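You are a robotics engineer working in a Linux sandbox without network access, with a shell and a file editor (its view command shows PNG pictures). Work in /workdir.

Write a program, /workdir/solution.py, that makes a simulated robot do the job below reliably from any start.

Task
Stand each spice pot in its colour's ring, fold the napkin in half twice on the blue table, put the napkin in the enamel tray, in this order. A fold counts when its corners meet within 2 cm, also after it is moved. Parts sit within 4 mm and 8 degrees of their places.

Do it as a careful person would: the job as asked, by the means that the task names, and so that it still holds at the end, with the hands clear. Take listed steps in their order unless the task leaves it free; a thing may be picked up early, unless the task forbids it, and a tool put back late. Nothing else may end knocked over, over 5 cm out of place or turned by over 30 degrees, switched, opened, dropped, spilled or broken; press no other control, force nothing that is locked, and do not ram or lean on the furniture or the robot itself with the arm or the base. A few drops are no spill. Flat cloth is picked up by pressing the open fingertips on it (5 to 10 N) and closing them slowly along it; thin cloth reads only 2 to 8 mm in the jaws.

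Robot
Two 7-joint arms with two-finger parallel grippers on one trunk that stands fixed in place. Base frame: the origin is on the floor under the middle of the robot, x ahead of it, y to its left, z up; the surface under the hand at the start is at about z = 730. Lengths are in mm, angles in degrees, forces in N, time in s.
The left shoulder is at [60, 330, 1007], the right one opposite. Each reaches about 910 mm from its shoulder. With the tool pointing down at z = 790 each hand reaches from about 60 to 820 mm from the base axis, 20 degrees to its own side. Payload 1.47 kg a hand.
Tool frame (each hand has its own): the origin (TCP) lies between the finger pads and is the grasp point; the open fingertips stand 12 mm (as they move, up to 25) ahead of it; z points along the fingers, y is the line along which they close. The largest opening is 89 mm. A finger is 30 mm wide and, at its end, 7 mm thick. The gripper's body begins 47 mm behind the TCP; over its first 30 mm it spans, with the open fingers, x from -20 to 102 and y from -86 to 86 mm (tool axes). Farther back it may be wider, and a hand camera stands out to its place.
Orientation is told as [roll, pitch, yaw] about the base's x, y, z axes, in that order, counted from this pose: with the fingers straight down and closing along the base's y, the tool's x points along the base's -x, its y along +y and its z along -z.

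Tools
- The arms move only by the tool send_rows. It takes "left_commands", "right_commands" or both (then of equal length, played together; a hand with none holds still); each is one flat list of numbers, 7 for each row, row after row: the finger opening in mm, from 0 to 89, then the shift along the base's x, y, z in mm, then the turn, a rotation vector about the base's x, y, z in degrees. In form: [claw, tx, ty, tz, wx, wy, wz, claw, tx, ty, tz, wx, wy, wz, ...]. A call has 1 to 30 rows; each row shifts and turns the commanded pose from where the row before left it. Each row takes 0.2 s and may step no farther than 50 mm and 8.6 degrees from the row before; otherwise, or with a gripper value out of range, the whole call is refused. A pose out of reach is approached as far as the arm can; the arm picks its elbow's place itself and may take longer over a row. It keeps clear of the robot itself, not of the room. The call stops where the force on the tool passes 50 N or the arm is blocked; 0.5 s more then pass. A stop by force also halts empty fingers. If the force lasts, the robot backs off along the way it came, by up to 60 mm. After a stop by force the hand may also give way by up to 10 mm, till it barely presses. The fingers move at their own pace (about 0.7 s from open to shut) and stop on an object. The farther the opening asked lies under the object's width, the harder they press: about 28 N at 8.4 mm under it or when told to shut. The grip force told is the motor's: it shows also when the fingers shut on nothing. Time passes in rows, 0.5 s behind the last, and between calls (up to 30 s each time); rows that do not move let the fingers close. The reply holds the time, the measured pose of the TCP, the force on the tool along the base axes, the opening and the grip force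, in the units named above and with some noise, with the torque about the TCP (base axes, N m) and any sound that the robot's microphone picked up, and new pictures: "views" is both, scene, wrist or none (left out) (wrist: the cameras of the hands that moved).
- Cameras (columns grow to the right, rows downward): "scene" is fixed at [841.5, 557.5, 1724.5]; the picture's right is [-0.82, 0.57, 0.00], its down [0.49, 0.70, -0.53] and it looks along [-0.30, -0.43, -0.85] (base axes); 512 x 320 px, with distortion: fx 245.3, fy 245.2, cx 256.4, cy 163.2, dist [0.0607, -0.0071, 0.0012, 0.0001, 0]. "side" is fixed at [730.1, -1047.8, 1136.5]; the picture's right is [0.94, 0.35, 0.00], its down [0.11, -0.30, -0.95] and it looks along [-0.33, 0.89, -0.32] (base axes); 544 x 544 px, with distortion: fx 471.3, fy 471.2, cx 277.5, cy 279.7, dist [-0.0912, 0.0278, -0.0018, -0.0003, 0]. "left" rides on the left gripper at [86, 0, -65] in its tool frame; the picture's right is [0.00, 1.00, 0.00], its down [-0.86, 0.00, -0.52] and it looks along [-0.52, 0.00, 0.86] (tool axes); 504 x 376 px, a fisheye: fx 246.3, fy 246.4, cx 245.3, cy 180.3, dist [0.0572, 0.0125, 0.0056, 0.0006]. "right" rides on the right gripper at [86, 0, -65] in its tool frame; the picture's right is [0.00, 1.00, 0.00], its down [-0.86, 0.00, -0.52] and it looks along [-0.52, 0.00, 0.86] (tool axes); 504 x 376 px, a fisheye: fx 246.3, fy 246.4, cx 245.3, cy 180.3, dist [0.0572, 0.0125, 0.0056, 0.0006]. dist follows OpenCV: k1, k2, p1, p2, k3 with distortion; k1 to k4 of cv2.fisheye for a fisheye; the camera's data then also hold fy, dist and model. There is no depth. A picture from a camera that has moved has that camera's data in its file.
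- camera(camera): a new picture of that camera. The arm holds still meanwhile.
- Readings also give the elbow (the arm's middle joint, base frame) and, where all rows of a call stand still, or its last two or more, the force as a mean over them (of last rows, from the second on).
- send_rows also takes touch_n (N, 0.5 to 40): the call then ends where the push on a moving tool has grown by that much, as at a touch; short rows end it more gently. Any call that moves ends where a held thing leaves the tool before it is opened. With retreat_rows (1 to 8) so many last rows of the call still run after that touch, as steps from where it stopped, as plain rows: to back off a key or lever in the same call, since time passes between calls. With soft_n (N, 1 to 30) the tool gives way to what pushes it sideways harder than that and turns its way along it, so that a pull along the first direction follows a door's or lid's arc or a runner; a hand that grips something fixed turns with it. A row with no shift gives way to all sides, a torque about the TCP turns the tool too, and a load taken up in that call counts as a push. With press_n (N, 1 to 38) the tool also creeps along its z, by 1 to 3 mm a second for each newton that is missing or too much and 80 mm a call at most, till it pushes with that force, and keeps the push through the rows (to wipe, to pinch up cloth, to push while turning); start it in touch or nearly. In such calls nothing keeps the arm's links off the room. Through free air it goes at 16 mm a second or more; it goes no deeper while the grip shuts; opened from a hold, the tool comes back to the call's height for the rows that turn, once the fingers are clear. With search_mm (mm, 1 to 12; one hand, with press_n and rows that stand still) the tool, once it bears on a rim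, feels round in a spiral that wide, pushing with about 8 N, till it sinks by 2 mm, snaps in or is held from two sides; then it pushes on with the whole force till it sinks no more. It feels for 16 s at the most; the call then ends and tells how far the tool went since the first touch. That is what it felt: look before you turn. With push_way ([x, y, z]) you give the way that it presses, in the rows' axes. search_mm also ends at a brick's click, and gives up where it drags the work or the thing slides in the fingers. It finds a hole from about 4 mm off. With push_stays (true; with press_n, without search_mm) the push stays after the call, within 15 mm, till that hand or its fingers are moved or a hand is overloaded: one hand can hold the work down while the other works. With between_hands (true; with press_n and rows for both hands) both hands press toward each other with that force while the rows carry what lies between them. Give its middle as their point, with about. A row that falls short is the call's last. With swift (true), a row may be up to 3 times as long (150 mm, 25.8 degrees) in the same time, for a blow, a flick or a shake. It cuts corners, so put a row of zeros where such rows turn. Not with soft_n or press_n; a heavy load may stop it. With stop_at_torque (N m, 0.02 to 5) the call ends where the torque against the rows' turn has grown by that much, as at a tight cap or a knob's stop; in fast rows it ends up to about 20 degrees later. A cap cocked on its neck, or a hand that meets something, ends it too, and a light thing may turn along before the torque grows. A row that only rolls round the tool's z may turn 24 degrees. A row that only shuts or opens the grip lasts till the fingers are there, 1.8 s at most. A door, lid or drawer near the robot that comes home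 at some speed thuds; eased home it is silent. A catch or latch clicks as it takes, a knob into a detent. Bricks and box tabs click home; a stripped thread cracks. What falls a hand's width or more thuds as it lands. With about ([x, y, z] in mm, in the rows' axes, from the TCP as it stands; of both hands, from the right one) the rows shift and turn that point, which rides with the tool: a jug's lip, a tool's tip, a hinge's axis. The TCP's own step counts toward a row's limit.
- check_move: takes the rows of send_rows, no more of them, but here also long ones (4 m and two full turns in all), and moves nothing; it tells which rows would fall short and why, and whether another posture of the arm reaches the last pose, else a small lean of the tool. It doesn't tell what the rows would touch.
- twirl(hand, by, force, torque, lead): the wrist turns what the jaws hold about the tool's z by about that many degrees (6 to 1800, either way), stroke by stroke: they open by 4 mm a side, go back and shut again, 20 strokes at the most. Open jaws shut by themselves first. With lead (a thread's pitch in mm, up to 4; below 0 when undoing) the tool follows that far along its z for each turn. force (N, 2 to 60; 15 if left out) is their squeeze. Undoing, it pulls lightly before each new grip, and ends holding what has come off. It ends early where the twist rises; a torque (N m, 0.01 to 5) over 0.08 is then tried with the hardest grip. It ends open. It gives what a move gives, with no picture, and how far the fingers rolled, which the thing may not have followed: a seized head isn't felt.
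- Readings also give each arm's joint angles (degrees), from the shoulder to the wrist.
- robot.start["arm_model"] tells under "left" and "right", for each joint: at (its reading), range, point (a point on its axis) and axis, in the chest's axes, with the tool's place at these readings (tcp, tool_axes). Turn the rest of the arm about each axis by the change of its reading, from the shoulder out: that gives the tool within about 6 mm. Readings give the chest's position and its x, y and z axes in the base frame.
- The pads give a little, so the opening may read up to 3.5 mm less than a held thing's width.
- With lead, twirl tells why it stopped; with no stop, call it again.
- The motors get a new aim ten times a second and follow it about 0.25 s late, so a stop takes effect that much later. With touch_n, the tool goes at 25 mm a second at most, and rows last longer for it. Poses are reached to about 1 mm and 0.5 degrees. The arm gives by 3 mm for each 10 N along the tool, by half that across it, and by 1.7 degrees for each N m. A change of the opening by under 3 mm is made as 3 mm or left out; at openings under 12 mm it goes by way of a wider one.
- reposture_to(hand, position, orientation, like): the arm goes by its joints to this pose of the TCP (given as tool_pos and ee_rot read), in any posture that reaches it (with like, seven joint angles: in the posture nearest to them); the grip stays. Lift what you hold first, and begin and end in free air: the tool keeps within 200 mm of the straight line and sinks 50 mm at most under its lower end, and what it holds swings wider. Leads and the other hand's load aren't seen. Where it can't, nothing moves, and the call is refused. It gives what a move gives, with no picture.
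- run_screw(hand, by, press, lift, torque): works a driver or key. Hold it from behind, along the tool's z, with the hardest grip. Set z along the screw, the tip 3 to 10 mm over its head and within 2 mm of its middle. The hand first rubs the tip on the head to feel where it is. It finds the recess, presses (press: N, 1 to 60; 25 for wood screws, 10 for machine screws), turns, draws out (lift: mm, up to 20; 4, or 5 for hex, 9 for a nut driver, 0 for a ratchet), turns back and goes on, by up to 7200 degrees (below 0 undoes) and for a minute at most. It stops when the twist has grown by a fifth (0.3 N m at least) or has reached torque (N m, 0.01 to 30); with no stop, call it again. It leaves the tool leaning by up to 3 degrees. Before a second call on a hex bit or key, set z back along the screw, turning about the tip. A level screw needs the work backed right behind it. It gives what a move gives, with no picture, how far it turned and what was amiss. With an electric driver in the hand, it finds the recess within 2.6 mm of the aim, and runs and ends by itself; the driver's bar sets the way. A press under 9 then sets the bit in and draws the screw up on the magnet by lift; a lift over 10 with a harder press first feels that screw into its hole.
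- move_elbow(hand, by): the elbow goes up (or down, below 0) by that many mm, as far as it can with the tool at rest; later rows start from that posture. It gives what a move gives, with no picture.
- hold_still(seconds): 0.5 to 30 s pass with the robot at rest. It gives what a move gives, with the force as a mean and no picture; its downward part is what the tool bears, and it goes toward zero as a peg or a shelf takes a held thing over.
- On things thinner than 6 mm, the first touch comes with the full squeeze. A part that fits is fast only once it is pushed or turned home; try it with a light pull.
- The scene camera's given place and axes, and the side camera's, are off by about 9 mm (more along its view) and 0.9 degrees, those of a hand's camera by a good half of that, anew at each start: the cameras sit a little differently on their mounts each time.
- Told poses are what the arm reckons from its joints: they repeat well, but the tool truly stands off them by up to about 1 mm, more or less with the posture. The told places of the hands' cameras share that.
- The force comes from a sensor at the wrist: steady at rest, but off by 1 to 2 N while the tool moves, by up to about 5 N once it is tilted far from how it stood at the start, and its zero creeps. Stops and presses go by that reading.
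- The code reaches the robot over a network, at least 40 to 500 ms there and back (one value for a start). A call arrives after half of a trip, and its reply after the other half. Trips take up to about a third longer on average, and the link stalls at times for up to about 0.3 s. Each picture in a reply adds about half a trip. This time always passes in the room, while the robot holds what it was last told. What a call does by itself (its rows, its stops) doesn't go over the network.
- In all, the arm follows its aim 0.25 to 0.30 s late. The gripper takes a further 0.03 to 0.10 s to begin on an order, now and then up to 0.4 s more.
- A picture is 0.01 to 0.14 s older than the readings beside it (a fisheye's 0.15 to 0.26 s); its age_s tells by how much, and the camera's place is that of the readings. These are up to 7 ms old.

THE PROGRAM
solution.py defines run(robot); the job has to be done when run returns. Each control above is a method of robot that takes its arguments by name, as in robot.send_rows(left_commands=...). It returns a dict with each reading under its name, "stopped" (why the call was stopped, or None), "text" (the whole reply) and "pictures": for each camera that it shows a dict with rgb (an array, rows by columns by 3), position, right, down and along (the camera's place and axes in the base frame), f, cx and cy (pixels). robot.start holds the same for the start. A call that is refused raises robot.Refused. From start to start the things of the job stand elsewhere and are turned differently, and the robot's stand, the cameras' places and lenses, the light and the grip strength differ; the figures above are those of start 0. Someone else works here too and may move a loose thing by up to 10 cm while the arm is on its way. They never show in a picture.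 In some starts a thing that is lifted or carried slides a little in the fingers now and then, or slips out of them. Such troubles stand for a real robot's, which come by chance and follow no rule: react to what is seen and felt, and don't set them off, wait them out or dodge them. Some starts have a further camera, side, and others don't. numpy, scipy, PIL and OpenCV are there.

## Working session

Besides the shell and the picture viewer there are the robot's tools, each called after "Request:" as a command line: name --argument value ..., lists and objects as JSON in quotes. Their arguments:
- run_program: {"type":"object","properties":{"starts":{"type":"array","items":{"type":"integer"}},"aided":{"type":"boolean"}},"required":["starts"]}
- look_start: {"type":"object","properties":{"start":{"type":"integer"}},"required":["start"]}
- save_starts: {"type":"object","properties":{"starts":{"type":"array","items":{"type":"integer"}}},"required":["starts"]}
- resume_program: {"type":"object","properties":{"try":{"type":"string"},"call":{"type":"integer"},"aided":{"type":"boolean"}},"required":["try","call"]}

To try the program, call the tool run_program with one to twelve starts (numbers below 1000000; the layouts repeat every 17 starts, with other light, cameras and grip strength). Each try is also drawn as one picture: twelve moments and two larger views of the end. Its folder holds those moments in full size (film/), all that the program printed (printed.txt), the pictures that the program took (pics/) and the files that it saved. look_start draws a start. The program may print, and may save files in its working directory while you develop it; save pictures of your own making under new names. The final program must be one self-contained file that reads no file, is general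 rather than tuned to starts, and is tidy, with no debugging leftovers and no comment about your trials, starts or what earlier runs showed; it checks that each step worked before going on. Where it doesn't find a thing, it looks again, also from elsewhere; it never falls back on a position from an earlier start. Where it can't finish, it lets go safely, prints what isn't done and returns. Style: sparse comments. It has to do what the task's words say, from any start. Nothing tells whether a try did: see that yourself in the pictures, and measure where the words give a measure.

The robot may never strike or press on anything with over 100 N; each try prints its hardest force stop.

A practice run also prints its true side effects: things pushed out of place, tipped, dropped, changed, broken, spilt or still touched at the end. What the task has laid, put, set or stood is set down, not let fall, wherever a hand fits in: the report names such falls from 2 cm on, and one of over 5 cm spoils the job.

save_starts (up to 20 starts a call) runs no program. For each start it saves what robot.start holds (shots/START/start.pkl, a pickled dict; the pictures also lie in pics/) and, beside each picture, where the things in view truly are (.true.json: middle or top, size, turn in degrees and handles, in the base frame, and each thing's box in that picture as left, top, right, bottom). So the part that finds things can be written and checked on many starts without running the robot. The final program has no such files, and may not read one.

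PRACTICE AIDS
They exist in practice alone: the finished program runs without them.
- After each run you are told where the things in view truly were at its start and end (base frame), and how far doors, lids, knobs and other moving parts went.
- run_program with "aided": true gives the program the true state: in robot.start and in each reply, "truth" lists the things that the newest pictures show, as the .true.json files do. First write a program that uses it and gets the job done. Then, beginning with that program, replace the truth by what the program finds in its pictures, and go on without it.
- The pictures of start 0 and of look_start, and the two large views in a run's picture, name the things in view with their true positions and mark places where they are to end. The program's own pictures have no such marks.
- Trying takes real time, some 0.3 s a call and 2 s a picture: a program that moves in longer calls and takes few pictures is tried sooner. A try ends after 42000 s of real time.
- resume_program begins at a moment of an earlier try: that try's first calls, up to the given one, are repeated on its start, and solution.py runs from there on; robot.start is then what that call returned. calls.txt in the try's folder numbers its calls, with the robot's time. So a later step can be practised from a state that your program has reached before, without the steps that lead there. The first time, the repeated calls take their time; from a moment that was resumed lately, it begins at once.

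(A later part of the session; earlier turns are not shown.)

```bash
cd /workdir && cat m3_pots.py m4_spices.py
```

```text
POT_RADIUS, POT_HEIGHT, CAP = 15, 56, 21.5
STAND, RING, RING_TOP, SEAT = 77, 18.5, TABLE + 26, TABLE + 11


def pot_outline(view, centre, axis, length=POT_HEIGHT):
    """Points on a pot's outline in the picture, and their outward normals."""
    first = unit(np.cross(axis, [1, 2, 3]))
    rim = centre + POT_RADIUS * circle(36) @ [first, np.cross(axis, first)]
    ends = view.pixels(np.vstack([rim + axis * length / 2, rim - axis * length / 2]))
    hull = cv2.convexHull(np.float32(ends))[:, 0]
    hull = np.vstack([hull, hull[:1]])
    run = np.r_[0, np.cumsum(np.linalg.norm(np.diff(hull, axis=0), axis=1))]
    points = np.stack([np.interp(np.linspace(0, run[-1], 48, endpoint=False), run, hull[:, k]) for k in (0, 1)], 1)
    normals = (np.roll(points, -1, 0) - np.roll(points, 1, 0))[:, ::-1] * [1, -1]
    return points, normals / np.linalg.norm(normals, axis=1, keepdims=True)


def outline_fit(view, colour, centres, axis, length=POT_HEIGHT):
    """How well a pot of this colour and axis fits at each of these middles."""
    middle = centres.mean(0)
    points, normals = pot_outline(view, middle, axis, length)
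    points = points + (view.pixels(centres) - view.pixels(middle))[:, None]
    margin = max(2.2, 2.5 * view.focal[0] / norm(middle - view.place))
    inner, outer, own = points - margin * normals, points + margin * normals, view.paint(colour)
    contrast = np.minimum(np.linalg.norm(sample(view.tint, inner) - sample(view.tint, outer), axis=-1) / 0.2, 1)
    return (contrast * (0.25 + 0.75 * sample(own, inner)) * (1 - sample(own, outer)) * sample(view.clear, inner)).mean(1)


def match_pot(view, colour, centre, axis, reach, length=POT_HEIGHT):
    """The best fit within `reach` of `centre`, at its height, and where that is."""
    centres = centre + np.insert(grid(reach, reach / 10).reshape(-1, 2), 2, 0, 1)
    scores = outline_fit(view, colour, centres, axis, length)
    return scores.max(), np.average(centres, 0, np.exp(100 * (scores - scores.max())))


def match_cap(view, colour, spot, floor, reach):
    """How well the cap of a pot that stands on `floor` fits near `spot`, and how far off it is."""
    score, centre = match_pot(view, colour, at(spot, floor + POT_HEIGHT - CAP / 2), UP, reach, CAP)
    return score, norm(centre[:2] - spot)


def settle_pot(view, centre, axis):
    for _ in range(2):
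        centre = at(view.ground(view.pixels(centre) + view.snap(*pot_outline(view, centre, axis)), centre[2]), centre[2])
    return centre


def pot_spots(view, colour, z):
    """Middles of the pot-sized patches of this colour."""
    places = view.place[:2] + grid(1.3 * (view.place[2] - z), 2)
    patch = view.read(view.paint(colour), places, z)
    depth = 2 * ndi.distance_transform_edt(cv2.GaussianBlur(patch, (0, 0), 1) > 0.5)
    labels, count = ndi.label(depth > 4)
    peaks = ndi.maximum_position(depth, labels, range(1, count + 1))
    return [places[p] for p in sorted(peaks, key=lambda p: -depth[p]) if 6 < depth[p] < 22][:8]


def rings_at(pose):
    """The rings' middles for the stand's x, y and turn."""
    return pose[:2] + np.vstack([[0, 0], 54 * way(pose[2] + np.arange(7) * 360 / 7).T])


def best_pose(maps, places, turns):
    """The stand's pose at which the rings' maps sum highest, and their mean there."""
    best, step, size = (-1, None), places[1, 0, 0] - places[0, 0, 0], len(places)
    maps = [np.pad(m, 40) for m in maps]
    for angle in turns:
        starts = 40 + np.int32(np.round(rings_at(np.array([0, 0, angle])) / step))
        total = sum(m[i:i + size, j:j + size] for m, (i, j) in zip(maps, starts)) / len(maps)
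        if total.max() > best[0]:
            best = total.max(), np.r_[places.reshape(-1, 2)[total.argmax()], angle]
    return best


def ring_points(view, middles):
    """Points on the crests of the rings near these middles, and how clear each is."""
    spokes, steps = circle(32), np.arange(-3.5, 3.6, 0.25)
    lines = middles[:, None, None] + spokes[:, None] * (RING + steps[:, None])
    light = view.read(cv2.GaussianBlur(view.image.max(-1), (0, 0), 0.6), lines, RING_TOP)
    height = light.max(-1) - np.maximum(light[..., 0], light[..., -1])
    crest = np.maximum(light - (light.max(-1) - 0.5 * height - 1e-3)[..., None], 0)
    points = middles[:, None] + spokes * (RING + crest @ steps / crest.sum(-1))[..., None]
    return points, np.minimum(height / 25, 1) * view.sees(points, RING_TOP)


def settle_stand(view, pose, weights=np.ones(8)):
    for _ in range(3):
        points, clear = ring_points(view, rings_at(pose))
        misses = lambda p: np.r_[((np.linalg.norm(points - rings_at(p)[:, None], axis=-1) - RING) * clear * weights[:, None]).ravel(),
                                 0.1 * (p - pose)]
        pose = least_squares(misses, pose, loss="cauchy", f_scale=0.4).x
    return pose


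def empty_stand(view):
    """The empty stand's pose, its white ring the first of the outer ones, and its rings' colours; or None."""
    places = view.place[:2] + grid(1.7 * (view.place[2] - RING_TOP), 2)
    light = view.read(np.log(view.image.max(-1) + 8), places, RING_TOP)
    crest = spot_filter(RING, 2, 2)
    ridge = cv2.filter2D(light, -1, crest) - np.maximum(*[cv2.filter2D(light, -1, spot_filter(r, 2, 2)) for r in (12, 24.5)])
    score, pose = best_pose([np.clip(ridge, 0, 0.15) * view.sees(places, RING_TOP)] * 8, places, np.arange(0, 51, 3))
    if score < 0.06 or not view.sees(pose[:2] + 76 * circle(12), RING_TOP).all():
        return None
    pose = settle_stand(view, pose)
    tints = np.median(view.read(view.tint, rings_at(pose)[:, None] + RING * circle(24), RING_TOP), 1)
    _, order = linear_sum_assignment(((tints[:, None] - list(COLOURS.values())) ** 2).sum(-1))
    colours = [NAMES[k] for k in order]
    first = max(colours.index("white"), 1)
    return pose + [0, 0, (first - 1) * 360 / 7], colours[:1] + colours[first:] + colours[1:first]


def calibrate(views, poses, fixed=None):
    """A camera's mount, the stand's pose and the worst view's misfit, from views of the empty stand."""
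    values = np.r_[np.zeros(6), poses[0] if fixed is None else fixed]
    for _ in range(2):
        crests = [ring_points(view, rings_at(pose)) for view, pose in zip(views, poses)]
        pixels = [v.pixels(np.insert(points, 2, RING_TOP, -1)) for v, (points, _) in zip(views, crests)]

        def misses(values):
            middles, out = rings_at(values[6:] if fixed is None else fixed)[:, None], []
            for view, pixel, (_, clear) in zip(views, pixels, crests):
                view.aim(values[:6])
                out.append((np.linalg.norm(view.ground(pixel, RING_TOP) - middles, axis=-1) - RING) * clear)
            return np.r_[np.arcsinh(np.ravel(out)), values[:3] * 0.5, values[3:6] * 6]

        values = least_squares(misses, values).x
        poses = [values[6:]] * len(views)
        errors = misses(values)[:-6].reshape(len(views), -1)
    return values[:6], values[6:], np.sqrt((errors ** 2).mean(1)).max()


def find_stand(view, colours, filled):
    """The stand's pose by the colours of its rings and of the pots in them, or None."""
    places = view.place[:2] + grid(1.5 * (view.place[2] - RING_TOP), 2)
    maps = [cv2.filter2D(view.read(view.paint(c), places, z), -1, spot_filter(*shape, 2)) for c in colours
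            for z, shape in [(SEAT + POT_HEIGHT, (0, 12)) if c in filled else (RING_TOP, (RING, 2))]]
    score, pose = best_pose(maps, places, range(0, 360, 3))
    return pose if score > 0.45 else None


def find_pot(view, colour, allowed, lying=False):
    """The best fit of an upright or lying pot of this colour at an allowed place: its score and middle."""
    best, z = (0, None), TABLE + (POT_RADIUS if lying else POT_HEIGHT / 2)
    for spot in filter(allowed, pot_spots(view, colour, 2 * z - TABLE)):
        for axis in np.insert(circle(24)[:12], 2, 0, 1) if lying else [UP]:
            _, centre = match_pot(view, colour, at(spot, z), axis, 25 if lying else 20)
            best = max(best, match_pot(view, colour, centre, axis, 5), key=lambda fit: fit[0])
    return best


def fit_pot(views, colour, spot):
    """Score, middle and axis of a pot near `spot`: flat or upright on the table, or else anyhow on something."""
    def fit(spot, reach, step, lean, angle, floors):
        axis = -facing(angle, lean)[:, 2]
        rise = POT_HEIGHT / 2 * axis[2] + POT_RADIUS * norm(axis[:2])
        centres = np.vstack([np.insert(spot[:2] + grid(reach, step).reshape(-1, 2), 2, floor + rise, 1) for floor in floors])
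        scores = np.mean([outline_fit(view, colour, centres, axis) for view in views], 0)
        centre = np.average(centres, 0, np.exp(100 * (scores - scores.max())))
        return scores.max() - 0.12 * (floors[0] > TABLE), centre, axis, lean, angle, floors

    raised = range(SEAT, TABLE + 47, 5)
    poses = [(0, 0, [TABLE]), (0, 0, raised)] + [(90, a, floors) for a in range(0, 180, 15) for floors in ([TABLE], raised)]
    poses += [(lean, angle, raised) for lean in (35, 65) for angle in range(0, 360, 24)]
    _, centre, _, lean, angle, floors = max((fit(spot, 30, 4, *pose) for pose in poses), key=lambda f: f[0])
    fits = [fit(centre, 5, 1, lean, angle + twist, floors) for twist in range(-15, 16, 3)]
    weights = np.exp([50 * f[0] for f in fits])
    return max(f[0] for f in fits), *(np.average([f[k] for f in fits], 0, weights) for k in (1, 2))


def holes(view, centre, axis):
    """How clearly the end that `axis` points to shows the cap's six holes."""
    first = unit(np.cross(axis, [1, 2, 3]))
    rings = grid(3, 0.5).reshape(-1, 1, 2) + 8.5 * circle(36)
    tints = sample(view.tint, view.pixels(centre + axis * POT_HEIGHT / 2 + rings @ [first, np.cross(axis, first)]))
    waves = np.linalg.norm(np.fft.rfft(tints, axis=1), axis=-1)
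    return (waves[:, 6] - waves[:, [4, 5, 7, 8]].max(1)).max()
GRIP = POT_HEIGHT - 10
SURVEY = [(430, -250), (700, -250), (700, -580), (400, -580), (430, 50), (700, 50)]


class Spices:
    """The right hand stands the pots in their rings."""

    def __init__(self, rig, eyes):
        self.rig, self.eyes = rig, eyes
        self.stand, self.colours, self.filled, self.spots = None, None, set(), {}

    def sight_stand(self):
        for spot in SURVEY:
            view = self.eyes.look("right", at(spot, TABLE), 360)
            found = view and empty_stand(view)
            if found:
                self.stand, self.colours = found
                return
        raise Trouble("the spice stand was not found")

    def views_of_stand(self, hand, looks):
        views = filter(None, (self.eyes.look(hand, at(self.stand, RING_TOP), *look) for look in looks))
        return [(view, found[0]) for view in views if (found := empty_stand(view))]

    def calibrate(self):
        """Finds the stand, and from several views of it how the cameras truly sit on the hands."""
        rig, eyes = self.rig, self.eyes
        for _ in range(3):
            rig.rest("left")
            self.sight_stand()
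            seen = self.views_of_stand("right", [(300, -50, 28), (190, -125, 17), (190, -35, 17), (190, 55, 17),
                                                 (210, 135, 17), (300, 40, 5)])
            if len(seen) < 3:
                continue
            eyes.mount["right"], self.stand, misfit = calibrate(*zip(*seen))
            print("   ## cal", len(seen), eyes.mount["right"], self.stand, misfit)
            rig.rest("right")
            seen = self.views_of_stand("left", [(330, 0, 5), (260, 0, 25), (330, -70, 19), (330, 70, 19)])
            if misfit < 0.8 and seen:
                eyes.mount["left"], _, misfit = calibrate(*zip(*seen), fixed=self.stand)
                print("   ## cal", len(seen), eyes.mount["left"], misfit)
                if misfit < 1.5:
                    return rig.rest("left")
        raise Trouble("the cameras could not be checked against the spice stand")

    def track_stand(self, view, colour=None):
        """Notes the stand's pose; tells whether the view shows it."""
        pose = view and find_stand(view, self.colours, self.filled)
        if pose is not None:
            weights = [(c not in self.filled) * (1 + (c == colour)) for c in self.colours]
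            self.stand = settle_stand(view, pose, np.array(weights))
        print("   ## stand", self.stand, pose)
        return pose is not None

    def seek_stand(self):
        need(any(self.track_stand(self.eyes.look("right", at(spot, TABLE), 330)) for spot in [self.stand, *SURVEY]),
             "the spice stand was not found again")

    def ring(self, colour):
        return rings_at(self.stand)[self.colours.index(colour)]

    def loose(self, spot):
        return norm(spot - self.stand[:2]) > STAND + 8 and self.eyes.room(spot, small=90) > 0

    def survey(self):
        """Views of the whole of the right hand's part of the table."""
        views = list(filter(None, (self.eyes.look("right", at(spot, TABLE), 360) for spot in SURVEY)))
        for view in views:
            self.eyes.chart(view)
        return views

    def approach(self, colour):
        """The heading and lean of the hand that leave its fingers most room round this pot."""
        spot, out = self.spots[colour], self.rig.bearing("right", self.spots[colour])
        choices = []
        for twist in range(-90, 91, 15):
            fingers = spot + np.array([[x, y] for x in (-15, 0, 15) for y in (-36, -25, 25, 36)]) @ [way(out + twist), way(out + twist + 90)]
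            room = min(self.room(fingers, colour), 18)
            choices += [(abs(twist) / 30 + abs(lean) / 3 - room, out + twist, lean) for lean in (0, 10, 20, 30, 40)]
        for _, angle, lean in sorted(choices):
            if self.rig.flies("right", at(spot, TABLE + GRIP), facing(angle, lean)):
                return angle, lean
        raise Trouble(f"the {colour} pot is out of reach")

    def room(self, places, colour):
        """How far these places are from the other pots and from all large things."""
        others = [np.linalg.norm(places - spot, axis=-1).min() - POT_RADIUS for c, spot in self.spots.items() if c != colour]
        return min([self.eyes.room(places, small=70).min(), *others])

    def holds(self):
        return 25 < self.rig.gap("right") < 33

    def let_go(self, opening=40):
        self.rig.grip(["right"], opening)
        self.rig.rise(["right"], HIGH)
        self.rig.grip(["right"], OPEN)

    def lift(self, colour):
        self.rig.grip(["right"], 20)
        need(self.holds() and self.rig.rise(["right"], HIGH) and self.holds(), f"the {colour} pot is not in the fingers")

    def take(self, colour):
        """Picks the upright pot up; gives the hand's lean."""
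        rig = self.rig
        for leeway in (5.5, 7.5, 8.5, 8.5):
            angle, lean = self.approach(colour)
            guess, axes = self.spots[colour], facing(angle, lean)
            need(rig.fly("right", at(guess - 30 * way(angle), TABLE + 130), axes), f"the hand could not get over the {colour} pot")
            view = self.eyes.view("right")
            score, centre = find_pot(view, colour, self.loose)
            print("   ## pot", colour, round(score, 2), centre, round(find_pot(view, colour, self.loose, lying=True)[0], 2), angle, lean)
            need(score > max(0.45, find_pot(view, colour, self.loose, lying=True)[0]), f"the {colour} pot does not stand there")
            self.spots[colour] = spot = settle_pot(view, centre, UP)[:2]
            if norm(spot - guess) > 12:
                continue
            rig.move({"right": [(at(spot, TABLE + z), axes, 48) for z in (115, 90)]})
            if rig.go("right", at(spot, TABLE + GRIP), touch_n=4):
                score, centre = match_pot(self.eyes.view("right"), colour, at(spot, TABLE + POT_HEIGHT / 2), UP, 10)
                print("   ## between", round(score, 2), round(norm(centre[:2] - spot), 1))
                if score > 0.12 and norm(centre[:2] - spot) < leeway:
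                    self.lift(colour)
                    return lean
            self.let_go(48)
        raise Trouble(f"the {colour} pot could not be picked up")

    def carry(self, place, angle, lean):
        """Takes the held pot over `place`, the wrist turning through its middle."""
        rig, here = self.rig, self.rig.place("right")
        middle = (here[:2] + place[:2]) / 2
        twists = [wrap(a - rig.bearing("right", p)) for a, p in ((heading(rig.axes("right")[:, 0]), here), (angle, place))]
        moved = rig.move({"right": [(at(middle, HIGH), facing(rig.bearing("right", middle) + np.mean(twists), lean)),
                                    (at(place, HIGH), facing(angle, lean))]}, step=30)
        need(moved and self.holds(), "a pot was lost on its way")

    def lower(self, place):
        """Lowers the held pot till it bears; tells how far above `place` the hand then is."""
        rig = self.rig
        rig.go("right", place + 80 * UP, step=25)
        rig.go("right", place - 7 * UP, touch_n=3)
        need(self.holds(), "a pot slipped from the fingers")
        return rig.place("right")[2] - place[2]

    def seated(self, colour, view):
        score, off = match_cap(view, colour, self.ring(colour), SEAT, 12)
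        print("   ## seated", round(score, 2), round(off, 1))
        return score > 0.5 and off < 5.5

    def put(self, colour, lean):
        rig = self.rig
        for _ in range(4):
            ring, out = self.ring(colour), rig.bearing("right", self.stand)
            angle = out + wrap(heading(ring - self.stand[:2]) + 90 - out, 180) * (colour != self.colours[0])
            self.carry(ring - (55 - lean) * way(angle), angle, lean)
            if not self.track_stand(self.eyes.view("right"), colour):
                self.seek_stand()
            elif norm(self.ring(colour) - ring) < 10:
                early = self.lower(at(self.ring(colour), SEAT + GRIP))
                print("   ## depth", early)
                if early > 4:
                    self.wiggle()
                    print("   ## wiggled", rig.place("right")[2] - SEAT - GRIP)
                if early > -5:
                    self.let_go()
                    need(self.seated(colour, self.eyes.view("right")), f"the {colour} pot does not stand in its ring")
                    return
                rig.rise(["right"], HIGH)
        raise Trouble(f"the {colour} pot did not go into its ring")

    def wiggle(self):
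        """The pot bears early: on the rim, or on the floor because it has slid in the fingers. This seats it either way."""
        loop = np.vstack([[0, 0], 1.8 * circle(8), [1.8, 0], [0, 0]])
        rows = [[20, *step, 0, 0, 0, 0] for step in np.diff(loop, axis=0)]
        self.rig.rows({"right": rows + [[20, *STILL]] * 8}, press_n=6, push_way=[0, 0, -1])

    def hints(self, colour):
        """Places where a strayed pot may be, the likeliest first."""
        if colour in self.spots:
            yield self.spots.pop(colour)
        fits, tried = [find_pot(view, colour, self.loose, lying) for view in self.survey() for lying in (False, True)], []
        for score, centre in sorted(fits, key=lambda fit: -fit[0]):
            if score > 0.3 and all(norm(centre[:2] - spot) > 60 for spot in tried):
                tried.append(centre[:2])
                yield centre[:2]
        self.seek_stand()
        yield self.stand[:2]

    def locate(self, colour):
        """The middle and axis of a pot that may lie anyhow."""
        best = (0,)
        for hint in self.hints(colour):
            views = list(filter(None, (self.eyes.look("right", at(hint, TABLE + 20), 220, twist, 26) for twist in (-70, 70))))
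            spots = [s for view in views[:1] for s in pot_spots(view, colour, TABLE + 35) if norm(s - hint) < 110]
            best = max([best, *(fit_pot(views, colour, spot) for spot in spots[:4])], key=lambda fit: fit[0])
            print("   ## located", colour, best, len(views))
            if best[0] > 0.6:
                break
        need(best[0] > 0.5, f"the {colour} pot was not found")
        return best[1:]

    def elbow_room(self, spot, angle, colour):
        """The room for standing up a pot that lies here along `angle`; none where the wrist could not do it."""
        out = spot - self.rig.arm["right"].shoulder[:2]
        if not 340 < norm(out) < 580 or abs(wrap(angle - heading(out) - 90, 180)) > 22:
            return 0
        return min(self.room(spot + np.arange(-100, 101, 25)[:, None] * way(angle), colour), 100)

    def bench(self, colour):
        """A free place and heading for a pot to lie."""
        shoulder = self.rig.arm["right"].shoulder[:2]
        choices = [(shoulder + radius * way(out), out + 90 + twist) for radius in (470, 420, 520, 380, 550)
                   for out in range(-40, 76, 5) for twist in (0, -12, 12)]
        return max(choices, key=lambda choice: self.elbow_room(*choice, colour))

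    def shift(self, colour, centre, axis):
        """Takes a pot as it lies and sets it down at a free place: upright if it nearly is, else flat."""
        rig, rise = self.rig, np.degrees(np.arcsin(axis[2]))
        hold = centre + axis * 18 * axis[2]
        choices = sorted((abs(roll) + lean, sign, lean, roll) for sign in (1, -1) for lean in (0, 10, 20, 30, 40)
                         for roll in (0, 10, -10, 20, -20))
        for _, sign, lean, roll in choices:
            axes, last = turn(roll * axis) @ facing(heading(sign * axis), lean), lean + sign * (90 * (rise > 50) - rise)
            place = hold - axes[:, 2] * (13 + abs(roll) / 3 + lean / 6) * norm(axis[:2])
            if -12 < last < 55 and rig.flies("right", place, axes):
                break
        else:
            raise Trouble(f"the {colour} pot lies out of reach")
        need(rig.fly("right", place + 85 * UP, axes), f"the hand could not get over the {colour} pot")
        rig.go("right", place + 60 * UP, opening=44)
        if not rig.go("right", place, touch_n=4):
            need(rig.place("right")[2] < place[2] + 7, f"the fingers did not get round the {colour} pot")
            rig.go("right", rig.place("right") + 2 * UP)
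        offset = (centre - rig.place("right")) @ axes
        self.lift(colour)
        spot, angle = self.bench(colour)
        twist = wrap(heading(sign * axis) - rig.bearing("right", centre))
        angle = rig.bearing("right", spot) if rise > 50 else angle - 180 * (twist < 0)
        place = at(spot, TABLE + (POT_HEIGHT / 2 if rise > 50 else POT_RADIUS)) - facing(angle, last) @ offset
        self.carry(place, angle, last)
        self.lower(place)
        self.let_go()
        self.spots[colour] = spot

    def stand_up(self, colour, centre, axis):
        """Takes a lying pot by its cap end and rolls it upright."""
        rig, ends = self.rig, []
        for end in (at(unit(axis[:2]), 0), -at(unit(axis[:2]), 0)):
            need(rig.fly("right", at(centre + 45 * end, TABLE + 85), facing(heading(end))), f"the hand could not get over the {colour} pot")
            view = self.eyes.view("right")
            score, seen = match_pot(view, colour, at(centre, TABLE + POT_RADIUS), end, 10)
            need(score > 0.3, f"the {colour} pot has rolled away")
            seen = settle_pot(view, seen, end)
            ends.append((holes(view, seen, end), heading(end), seen))
        print("   ## ends", ends)
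        _, angle, _ = max(ends)
        hold = (ends[0][2] + ends[1][2])[:2] / 2 + 16 * way(angle)

        def pose(z, lean, opening=None):
            return at(hold, TABLE + z) - 17.5 * facing(angle, lean)[:, 2], facing(angle, lean), opening

        need(rig.fly("right", *pose(75, -20)[:2]) and rig.move({"right": [pose(55, -20, 46)]}), f"the hand could not get over the {colour} pot")
        rig.move({"right": [pose(POT_RADIUS, -20)]}, touch_n=4)
        rig.grip(["right"], 20)
        rolled = self.holds() and rig.move({"right": [pose(40, -20), pose(58, 10), pose(60, 40), pose(58, 70)]}, step=12)
        rig.move({"right": [(rig.place("right") - (21 if rolled else 3) * UP,)]}, touch_n=3)
        rig.grip(["right"], 50)
        rig.move({"right": [(rig.place("right") + 50 * UP,), (at(hold, HIGH), facing(angle, 30)), (at(hold, HIGH), facing(angle), OPEN)]}, step=25)
        self.spots[colour] = hold

    def recover(self, colour):
        """Finds a strayed pot and leaves it upright on the table; tells whether it stands in its ring after all."""
        for _ in range(6):
            centre, axis = self.locate(colour)
            height = centre[2] - TABLE
            if axis[2] > 0.93 and norm(centre[:2] - self.ring(colour)) < 6 and height < 47:
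                return True
            if axis[2] > 0.93 and self.loose(centre[:2]) and height < 35:
                self.spots[colour] = centre[:2]
                return False
            if axis[2] < 0.25 and height < 22 and self.elbow_room(centre[:2], heading(axis), colour) > 55:
                self.stand_up(colour, centre, axis)
            else:
                self.shift(colour, centre, axis)
        raise Trouble(f"the {colour} pot could not be stood up")

    def unload(self, colour):
        """Leaves the hand empty and high."""
        if self.holds():
            self.rig.rise(["right"], HIGH)
            self.rig.go("right", at(self.bench(colour)[0], HIGH), step=30)
            self.rig.go("right", at(self.rig.place("right"), TABLE + 20), touch_n=3)
        self.let_go(max(self.rig.claw["right"], 40))

    def review(self):
        """Keeps as filled only the rings in which their pots are seen to stand."""
        self.seek_stand()
        doubtful = set(self.filled)
        for twist in (0, -70, 70):
            view = doubtful and self.eyes.look("right", at(self.stand, RING_TOP), 230, twist)
            if view:
                doubtful = {colour for colour in doubtful if not self.seated(colour, view)}
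        self.filled -= doubtful

    def fill(self):
        todo = sorted((c for c in COLOURS if c not in self.filled), key=lambda c: c != self.colours[0])
        tries = dict.fromkeys(todo, 0)
        while todo:
            colour = todo.pop(0)
            print("   ## ---", colour)
            tries[colour] += 1
            try:
                if not ((tries[colour] > 1 or colour not in self.spots) and self.recover(colour)):
                    lean = self.take(colour)
                    del self.spots[colour]
                    self.put(colour, lean)
                self.filled.add(colour)
            except Trouble as trouble:
                print("   ## TROUBLE", trouble)
                self.unload(colour)
                if tries[colour] < 6:
                    todo.insert(0 if tries[colour] < 3 else len(todo), colour)

    def stand_pots(self):
        views = self.survey()
        for colour in COLOURS:
            score, centre = max((find_pot(view, colour, self.loose) for view in views), key=lambda fit: fit[0])
            if score > 0.3:
                self.spots[colour] = centre[:2]
        self.fill()
        self.check()

    def check(self):
        standing = len(self.filled)
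        self.rig.rest("left")
        self.review()
        if len(self.filled) < standing:
            self.fill()
        need(len(self.filled) == len(COLOURS), "pots not in their rings: " + ", ".join(c for c in COLOURS if c not in self.filled))
```

```bash
cd /workdir && cat m5_linen.py m6_cloth.py
```

```text
NAPKIN, PITCH, STRIPE = 340, 40, 10
TRAY, RIM, TRAY_FLOOR = 118, TABLE + 24, TABLE + 4


class Tray:
    """Its middle, and the heading from the wall that the left hand takes toward that middle."""

    def __init__(self, centre, angle):
        self.centre, self.angle = np.asarray(centre, float), angle

    def toward(self, direction):
        return way(heading(direction) - wrap(heading(direction) - self.angle, 90))

    def handle(self, z, opening=None):
        return at(self.centre - (TRAY - 1.5) * way(self.angle), z), facing(self.angle + 90), opening

    def inset(self, places):
        """How far inside the walls these places lie."""
        return TRAY - np.abs((places - self.centre) @ np.array([way(self.angle), way(self.angle + 90)]).T).max(-1)

    def rim(self):
        """Points on the straight parts of the rim's outer edge, and their outward normals."""
        normals = np.repeat(way(self.angle + 90 * np.arange(4)).T, 11, 0)
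        return self.centre + TRAY * normals + np.tile(np.linspace(-95, 95, 11), 4)[:, None] * across(normals.T).T, normals


def find_tray(view, guess, reach):
    """The tray within `reach` of the guess, or None."""
    places = guess.centre + grid(reach + 180, 3)
    tint, seen = view.read(view.tint, places, RIM), view.sees(places, RIM)
    warmth = tint[..., 0] - tint[..., 1]
    pale = np.float32(np.where(seen, (warmth > 0.2) & (warmth < 0.55), 0.5))
    best, offsets = (0, None), grid(175, 3)
    for angle in guess.angle + np.arange(-45, 45, 3):
        inset = Tray([0, 0], angle).inset(offsets)
        bands = [np.float32(abs(inset - depth) < 4) for depth in (5, -6)]
        fit = np.prod([cv2.filter2D(m, -1, band / band.sum())[60:-60, 60:-60] for m, band in zip((pale, 1 - pale), bands)], 0)
        if fit.max() > best[0]:
            best = fit.max(), Tray(places[60:-60, 60:-60].reshape(-1, 2)[fit.argmax()], angle)
    print("   ## tray fit", round(float(best[0]), 2))
    return settle_tray(view, best[1]) if best[0] > 0.45 else None


def settle_tray(view, tray):
    steps = np.arange(-6, 6.1, 0.5)
    for _ in range(2):
        points, normals = tray.rim()
        tint = view.read(view.tint, points[:, None] + normals[:, None] * steps[:, None], RIM)
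        warm = np.clip((tint[..., 0] - tint[..., 1] - 0.1) / 0.2, 0, 1)
        edges = points + normals * (12 * warm.mean(1) - 6)[:, None]
        clear = np.maximum(warm[:, 0] - warm[:, -1], 0) * view.sees(points, RIM)
        start = np.r_[tray.centre, tray.angle, 0]
        misses = lambda p: np.r_[(Tray(p[:2], p[2]).inset(edges) - p[3]) * clear, (p - start) * [0.1, 0.1, 0.1, 2]]
        pose = least_squares(misses, start, loss="cauchy").x
        tray = Tray(pose[:2], pose[2])
    return tray


def find_napkin(view, middle, reach, allowed, z=TABLE + 2, warmth=0.24, least=2000):
    """The napkin at the `allowed` places round `middle`, as if it lay at the height z; or None."""
    places = middle + grid(reach, 1)
    tint, seen = view.read(view.tint, places, z), view.sees(places, z)
    possible = seen & allowed(places) & (abs(tint[..., 1] + 0.1) < 0.3)
    red = ndi.binary_opening(possible & (tint[..., 0] > 0.58), iterations=2)
    cloth = possible & (tint[..., 0] - tint[..., 1] > warmth) & (ndi.distance_transform_edt(~red) < 32)
    cloth |= ndi.binary_closing(red, iterations=7)
    labels, _ = ndi.label(ndi.binary_opening(cloth, iterations=2))
    counts = np.bincount(labels[red], minlength=2)[1:]
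    return Napkin(places, tint[..., 0], ndi.binary_fill_holes(labels == 1 + counts.argmax()), seen) if counts.max() > least else None


class Napkin:
    """What a view shows of the napkin, on a grid of millimetres."""

    def __init__(self, places, red, mask, seen):
        self.places, self.red, self.mask = places, red, mask
        self.area, self.middle = mask.sum() / NAPKIN ** 2, places[mask].mean(0)
        self.whole = ndi.binary_erosion(seen, iterations=3)[mask].all()
        line = max(cv2.findContours(np.uint8(mask), cv2.RETR_EXTERNAL, cv2.CHAIN_APPROX_NONE)[0], key=len)[:, 0]
        self.outline = places[line[:, 1], line[:, 0]]

    def covers(self, places):
        return sample(np.float32(self.mask), (places - self.places[0, 0])[..., ::-1])

    def extreme(self, direction):
        reach = self.outline @ unit(direction)
        return np.average(self.outline, 0, np.exp(reach - reach.max())) + 2.5 * unit(direction)

    def corners(self):
        """Near left, far left, far right, near right."""
        angle = wrap(cv2.minAreaRect(np.float32(self.outline))[2], 90)
        return np.array([self.extreme(way(angle + a)) for a in (135, 45, -45, -135)])

    def stripes(self, spot, angle, spread=20):
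        """Clarity and wave vector of the stripes round `spot` that follow each other about along `angle`, and a point on one."""
        near = self.mask & (np.linalg.norm(self.places - spot, axis=-1) < 48)
        offsets, red = (self.places[near] - spot)[::3], self.red[near][::3]
        weights = np.exp(-(offsets ** 2).sum(1) / (2 * 26 ** 2))
        white = np.average(red, 0, weights) - red
        waves = np.array([way(angle + a) / pitch for a in range(-spread, spread + 1, 2) for pitch in range(PITCH - 5, PITCH + 3)])
        sums = np.exp(2j * np.pi * waves @ offsets.T) @ (weights * white) / np.sqrt(weights @ white ** 2 * weights.sum())
        k = np.abs(sums).argmax()
        return abs(sums[k]), waves[k], spot + waves[k] * np.angle(sums[k]) / (2 * np.pi * waves[k] @ waves[k])

    def parting(self, inward, hems):
        """How far lower layers stand out beyond the top layer's corner, from which both ways `inward` lead.

        The top layer's checks are followed into the corner; `hems` say how far from its edges the first stripes lie."""
        tip = self.extreme(-inward.sum(0))
        spot, rim = tip + 62 * inward.sum(0), self.outline[np.linalg.norm(self.outline - tip, axis=1) < 30]
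        near = ndi.binary_erosion(self.mask, iterations=2) & (np.linalg.norm(self.places - tip, axis=-1) < 125)
        places, red = self.places[near][::5], self.red[near][::5]
        red = np.interp(red, np.percentile(red, [15, 85]), [0, 1])
        _, waves, points = map(np.array, zip(*(self.stripes(spot, heading(d)) for d in inward)))

        def weave(places, bend):
            a, b = ((places - spot) / 45).T
            return (PITCH * (places @ waves.T - (waves * points).sum(1)) + hems
                    + np.stack([a ** 0, a, b, a * a, a * b, b * b], -1) @ bend.reshape(6, 2))

        def misfit(bend):
            beside = np.abs(wrap(weave(places, bend) - hems, PITCH)) - STRIPE / 2 - 0.7
            return (0.5 + 0.5 * np.tanh(beside / 2.5)).prod(1) - red

        bend = np.zeros(12)
        for margin in (38, 28, 18, 10, 4, 4):
            bend[:2] -= PITCH * np.round((weave(rim, bend).min(0) + 12) / PITCH)
            used = (weave(places, bend).min(1) > margin) & (weave(places, bend).max(1) < 76 + margin)
            bend = least_squares(lambda b: np.r_[misfit(b)[used], 0.3 * b[2:]], bend).x
        wrong = used & (np.abs(misfit(bend)) > 0.5)
        broken = max((wrong & border).sum() / max((used & border).sum(), 1) for border in weave(places, bend).T < 38)
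        print("   ## parting", -weave(rim, bend).min(0), round(100 * broken))
        return PITCH if broken > 0.07 else norm(np.minimum(weave(rim, bend).min(0), 0))

    def sides(self):
        """Left, far, right, near."""
        corners = self.corners()
        return np.linalg.norm(corners - np.roll(corners, -1, 0), axis=1)

    def flat(self):
        return self.area > 0.92 and self.sides().min() > NAPKIN - 28

    def points(self):
        """The outline's sharp points, each with how much it looks like one of the napkin's own corners."""
        found, patch = [], grid(40, 4).reshape(-1, 2)
        patch = patch[np.linalg.norm(patch, axis=1) < 42]
        tips = [self.extreme(d) for d in circle(36)]
        for point in sorted(tips, key=lambda p: self.covers(p + patch).mean()):
            if all(norm(point - other) > 60 for _, other in found):
                cloth = self.covers(point + patch)
                inward = unit(cloth @ patch)
                sides = [self.stripes(point + 45 * inward, heading(inward) + a, 30) for a in (-45, 45)]
                wedge = np.all([patch @ wave > 0 for _, wave, _ in sides], 0)
                overlap = (wedge * cloth).sum() / np.maximum(wedge, cloth).sum()
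                found.append((overlap * min(sides[0][0], sides[1][0], 0.38) / 0.38, point))
        return found

    def hold(self, corner, inward):
        """The place and closing direction nearest to a corner at which both fingers stand on the cloth."""
        spots, choices = corner + grid(66, 2).reshape(-1, 2), []
        for twist in (0, -12, 12, -25, 25, -40, 40):
            closing = way(heading(inward) + twist)
            fingers = [[side * depth * closing + w * across(closing) for depth in (23, 31) for w in (-10, 0, 10)] for side in (-1, 1)]
            cover = self.covers(spots[:, None] + np.reshape(fingers, (-1, 2))).mean(1)
            cost = np.linalg.norm(spots - corner, axis=1) + abs(twist) / 4 + 150 * (1 - cover)
            choices.append((cost.min(), spots[cost.argmin()], closing))
        return min(choices, key=lambda choice: choice[0])[1:]
ELBOW, COURSE = 140, 56
DEEP, MARGIN, FLAP = 44, 12, 47
OUT = np.array([1.0, 0.0])
DESCENT = ((156, 92), (86, 92), (36, 58), (8, 36), (0, 28), (0, 19), (0, 11))
ASTRAY = "a hand could not get over the napkin"


class Cloth:
    """Two-handed work on the napkin. Pairs of points list the left hand's first."""

    def __init__(self, rig):
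        self.rig = rig

    def holds(self, hands=HANDS):
        return all(0.5 < self.rig.gap(h) < 16 for h in hands)

    def span(self):
        return norm(self.fingertips("left") - self.fingertips("right"))

    def middle(self):
        return (self.fingertips("left") + self.fingertips("right")) / 2

    def fingertips(self, hand):
        return (self.rig.place(hand) + self.rig.axes(hand)[:, 2] * reach_of_tips(0))[:2]

    def hover(self, spots, angles, opening):
        """Both hands come to stand over their spots."""
        rig, z = self.rig, TABLE + 110
        rig.rise(HANDS)
        if any(norm(self.fingertips(h) - s) > 90 or abs(wrap(heading(rig.axes(h)[:, 0]) - a)) > 45
               for h, s, a in zip(HANDS, spots, angles)):
            if abs(wrap(angles[0])) < 45:
                self.line_up(spots, angles, z + 30)
            else:
                if norm(rig.place("right")[:2] - spots[0]) < 260:
                    rig.rest("right")
                for hand, spot, angle in zip(HANDS, [spots[0], spots[1] - [0, 60]], angles):
                    need(rig.swing(hand, *rig.reaching(hand, spot, z + 30, angle)[:2]), ASTRAY)
        need(rig.move({h: [rig.reaching(h, s, z, a, opening)] for h, s, a in zip(HANDS, spots, angles)}), ASTRAY)

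    def line_up(self, spots, angles, z):
        """One hand behind the other: the left elbow must stand outward to pass over the right wrist."""
        rig = self.rig
        rig.rest("right")
        need(rig.swing("left", *tips(spots[0], z, angles[0])[:2], elbow=ELBOW), ASTRAY)
        need(rig.swing("right", *tips([spots[1][0], min(spots[1][1] - 200, -100)], z, angles[1])[:2], wrist=-100), ASTRAY)

    def close(self, pose, opening, floor, force):
        """Presses the open fingertips down and shuts them slowly; pose(k, width) is hand k's pose."""
        rig = self.rig
        above = {h: [(pose(k, opening)[0] + UP * (floor + d), pose(k, opening)[1], opening) for d in (40, 3)]
                 for k, h in enumerate(HANDS)}
        need(rig.move(above), "the fingers could not be set on the napkin")
        for push in sorted({min(force, 9), force}):
            rig.rows({h: [[opening, *STILL]] * 4 for h in HANDS}, press_n=push)
        widths = np.linspace(opening, 16, int(round((opening - 16) / 6)) + 1)
        rows = {h: [] for h in HANDS}
        for k, hand in enumerate(HANDS):
            rows[hand] += [row(pose(k, wide), pose(k, narrow)) for wide, narrow in zip(widths, widths[1:])]
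            drift = (pose(k, 10)[0] - pose(k, 16)[0]) * [1, 1, 0]
            rows[hand] += [[0, *drift, 0, 0, 0]] * 2 + [[0, *STILL]] * 6
        rig.rows(rows, press_n=force)
        rig.rows({h: [[0, 0, 0, 1.8, 0, 0, 0]] * 4 + [[0, *STILL]] * 3 for h in HANDS})  # the fingers jam while they bear
        need(self.holds(), "a pinch caught no cloth")

    def pinch(self, spots, inward, opening=46, floor=TABLE + 1, lean=0, force=8):
        """Both fingers of each hand stand on the cloth and close along `inward`."""
        angles = [heading(across(n) * np.sign(across(n) @ (s - np.mean(spots, 0)))) for s, n in zip(spots, inward)]
        self.hover(spots, angles, opening)
        self.close(lambda k, width: tips(spots[k], width / 2 * np.sin(np.radians(lean)), angles[k], width,
                                         lean, heading(inward[k])), opening, floor, force)

    def scoop(self, ends, inward):
        """One finger pins the doubled cloth inside its edge, the other brings both layers' edges in from outside."""
        along = unit(ends[0] - ends[1])
        pins = [end - SIDE[h] * MARGIN * along + DEEP * inward for h, end in zip(HANDS, ends)]
        angles, opening, step = [heading(along), heading(-along)], DEEP + 11, 1.65

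        def pose(k, width):
            lean = np.degrees(np.arcsin(step / (max(width, 16) + 7)))
            return tips(pins[k] - inward * width / 2, step / 2, angles[k], width, lean, heading(inward))

        self.hover([p - inward * opening / 2 for p in pins], angles, opening)
        self.close(pose, opening, TABLE + 1, 9)

    def abreast(self, hand, span, middle, z, angle, opening=0):
        """A hand's pose, `angle` being the heading from the right hand to the left."""
        return self.rig.reaching(hand, middle + SIDE[hand] * span / 2 * way(angle), z, angle + 90 - 90 * SIDE[hand], opening)

    def travel(self, path, span, step):
        return self.rig.move({h: [self.abreast(h, span, *stop) for stop in path] for h in HANDS}, step=step)

    def carry(self, path, span, step=25):
        moved = self.travel(path, span, step)
        need(self.holds(), "the napkin slipped from the fingers")
        need(moved, "the hands were stopped while carrying the napkin")

    def tauten(self):
        apart = at(unit(self.fingertips("left") - self.fingertips("right")), 0) * 3
        count = int(np.clip((NAPKIN - self.span()) / 6, 1, 30))
        self.rig.rows({h: [[0, *(SIDE[h] * apart), 0, 0, 0]] * count for h in HANDS}, touch_n=2)
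        need(self.holds(), "the napkin slipped from the fingers")
        return self.span() - 3

    def lay(self, end, ahead, length):
        """Hangs the held edge out taut and draws the cloth down along `ahead`, until the hands are low over `end`."""
        start = end - ahead * (length + 15)
        self.carry([(start - 20 * ahead, TABLE + length + 26, 90)], self.span(), step=45)
        span = self.tauten()
        stops = [(-25, length + 4), (30, length - 24), (length - 25, 40), (length + 22, 30)]
        self.carry([(start + s * ahead, TABLE + z, 90) for s, z in stops], span, step=35)
        return span

    def drop_edge(self, end, ahead, span):
        """Lets go of an edge that was laid down turned over."""
        rig = self.rig
        self.carry([(end + 15 * ahead, TABLE + 12, 90)], span)
        rig.grip(HANDS, 50)
        rig.move({h: [(rig.place(h) + at(20 * ahead, 60),)] for h in HANDS})

    def smooth_edge(self, end, forward, span):
        """Lets go of an edge by undoing its pinches on the table."""
        rig = self.rig
        self.carry([(end, TABLE + 2, 90)], span, step=10)
        rig.rows({h: [[0, *STILL]] * 3 for h in HANDS}, press_n=8)
        widths = [0, *range(12, 43, 6)]
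        rig.rows({h: [[b, forward * (b - a) / 2, SIDE[h] * (b - a) / 6, reach_of_tips(b) - reach_of_tips(a), 0, 0, 0]
                      for a, b in zip(widths, widths[1:])] + [[widths[-1], *STILL]] for h in HANDS}, press_n=8)
        rig.rows({h: [[widths[-1], 0, 0, dz, 0, 0, 0] for dz in (10, 30, 30)] for h in HANDS})

    def stretch(self, ends, inward, shifts):
        """Presses the ends of an edge flat and draws them along the table by `shifts`."""
        rig, along = self.rig, unit(ends[0] - ends[1])
        spots = [end - SIDE[h] * 14 * along + 21 * inward for h, end in zip(HANDS, ends)]
        angles = [heading(along), heading(-along)]
        self.hover(spots, angles, 24)
        need(rig.move({h: [tips(s, TABLE + z, a, 24) for z in (40, 6)] for h, s, a in zip(HANDS, spots, angles)}), ASTRAY)
        rig.rows({h: [[24, *STILL]] * 5 for h in HANDS}, press_n=7)
        rig.rows({h: [[24, *(shift / 6), 0, 0, 0, 0]] * 6 + [[24, *STILL]] * 8 for h, shift in zip(HANDS, shifts)}, press_n=9)
        rig.rows({h: [[24, 0, 0, dz, 0, 0, 0] for dz in (10, 40, 40)] for h in HANDS})

    def double(self, ends, crease, ahead):
        """Lifts the cloth by the ends of its middle line till its halves hang together, and lays it down so."""
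        along, end = unit(ends[0] - ends[1]), crease - 36 * ahead
        self.pinch([ends[0] - 14 * along, ends[1] + 14 * along], [across(along)] * 2)
        self.carry([(self.middle(), TABLE + 175, heading(along))], self.span(), 35)
        self.drop_edge(end, ahead, self.lay(end, ahead, 149))

    def arc(self, landing, angle):
        """The way of a turned edge from its highest point down to `landing`."""
        return [(landing + s * way(angle + 90), TABLE + z, angle) for s, z in DESCENT]

    def raise_edge(self, ends):
        """Takes the left edge, which lies between `ends`, and begins to turn it over; gives the hands' span."""
        angle = heading(ends[0] - ends[1])
        self.scoop(ends, way(angle - 90))
        start, span = self.middle(), self.span()
        self.carry([(start + s * way(angle - 90), TABLE + z, angle) for s, z in ((8, 21), (33, 55))], span)
        return span

    def sweep_edge(self, ahead, span):
        """Lets go of a turned edge, sweeps its flap over and strokes it out."""
        middle, angle = self.middle(), heading(self.fingertips("left") - self.fingertips("right"))
        sweep = [(6, 0, 12), (12, 0, 24), (20, 8, 24), (50, 8, 24), (55, 50, 24), (-26, 50, 24), (-26, -3, 24)]
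        for stops in (sweep[:2], sweep[2:]):
            self.travel([(middle + ahead * s, TABLE + 9 + dz, angle, width) for s, dz, width in stops], span, 20)
        self.stroke_out(ahead)

    def stroke_out(self, ahead):
        """One finger pins the cloth while the other strokes the edge out."""
        rig, widths = self.rig, np.arange(24, 79, 6)
        rig.rows({h: [[24, *STILL]] * 4 for h in HANDS}, press_n=8)
        rig.rows({h: [[b, *(ahead * (b - a) / 2), reach_of_tips(b) - reach_of_tips(a), 0, 0, 0]
                      for a, b in zip(widths, widths[1:])] + [[widths[-1], *STILL]] * 10 for h in HANDS}, press_n=8)
        rig.rows({h: [[widths[-1], 0, 0, dz, 0, 0, 0] for dz in (10, 30, 40)] for h in HANDS})

    def lay_alone(self, hand, middle):
        """One hand lays what it holds across the table."""
        rig = self.rig
        rig.move({hand: [rig.reaching(hand, middle + [0, SIDE[hand] * y], TABLE + z, SIDE[hand] * 90)
                         for y, z in ((-130, 340), (-60, 280), (130, 40), (150, 8))]}, step=35)

    def squeeze(self, corner, out, floor):
        """The left fingers stand on either side of a corner that points along `out`, and gather it; gives their place and heading."""
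        rig, spot = self.rig, corner - 25 * way(out)
        angle = rig.bearing("left", spot) + 50 + wrap(out - rig.bearing("left", spot) - 50, 180)
        poses = [tips(spot, floor, angle, width) for width in np.linspace(84, 16, 12)]
        rig.rise(["left"])
        need(rig.swing("left", poses[0][0] + 120 * UP, poses[0][1]) and rig.go("left", poses[0][0] + 32 * UP, *poses[0][1:])
             and rig.go("left", poses[0][0] + 4 * UP, touch_n=5), ASTRAY)
        rig.rows({"left": [[84, *STILL]] * 5}, press_n=4)
        rig.rows({"left": [row(a, b) for a, b in zip(poses, poses[1:])] + [[0, *STILL]] * 8}, press_n=4)
        rig.rows({"left": [[0, 0, 0, 1, 0, 0, 0]] * 4 + [[0, *STILL]] * 3})
        need(self.holds(["left"]), "a pinch caught no cloth")
        return spot, angle

    def drag_in(self, corner, out, tray):
        """Draws the folded napkin by its closed corner over a corner of the tray, its loose corners trailing."""
        rig, outside = self.rig, tray.inset(corner) < 0
        spot, angle = self.squeeze(corner, out, TABLE if outside else TRAY_FLOOR)
        course = COURSE - wrap(COURSE - tray.angle - 45, 90)
        twist, ahead = wrap(course - out), way(course)
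        path = [tips(spot + 20 * way(course + twist / 4), TABLE + 15, angle + twist / 4),
                tips(spot + 60 * way(course + twist / 8), RIM + 12, angle + twist * 2 / 3)] * int(outside)
        path += [tips(tray.centre + s * ahead, RIM + z, angle + twist) for s, z in ((-150, 18), (0, 16), (70, -4), (95, -17))
                 if s > min((spot - tray.centre) @ ahead, 90)]
        need(rig.move({"left": path}, step=12) and self.holds(["left"]), "the napkin slipped from the fingers")
        rig.rows({"left": [[width, *STILL] for width in (15, 30, 45)] + [[45, 0, 0, 30, 0, 0, 0]] * 3})
```

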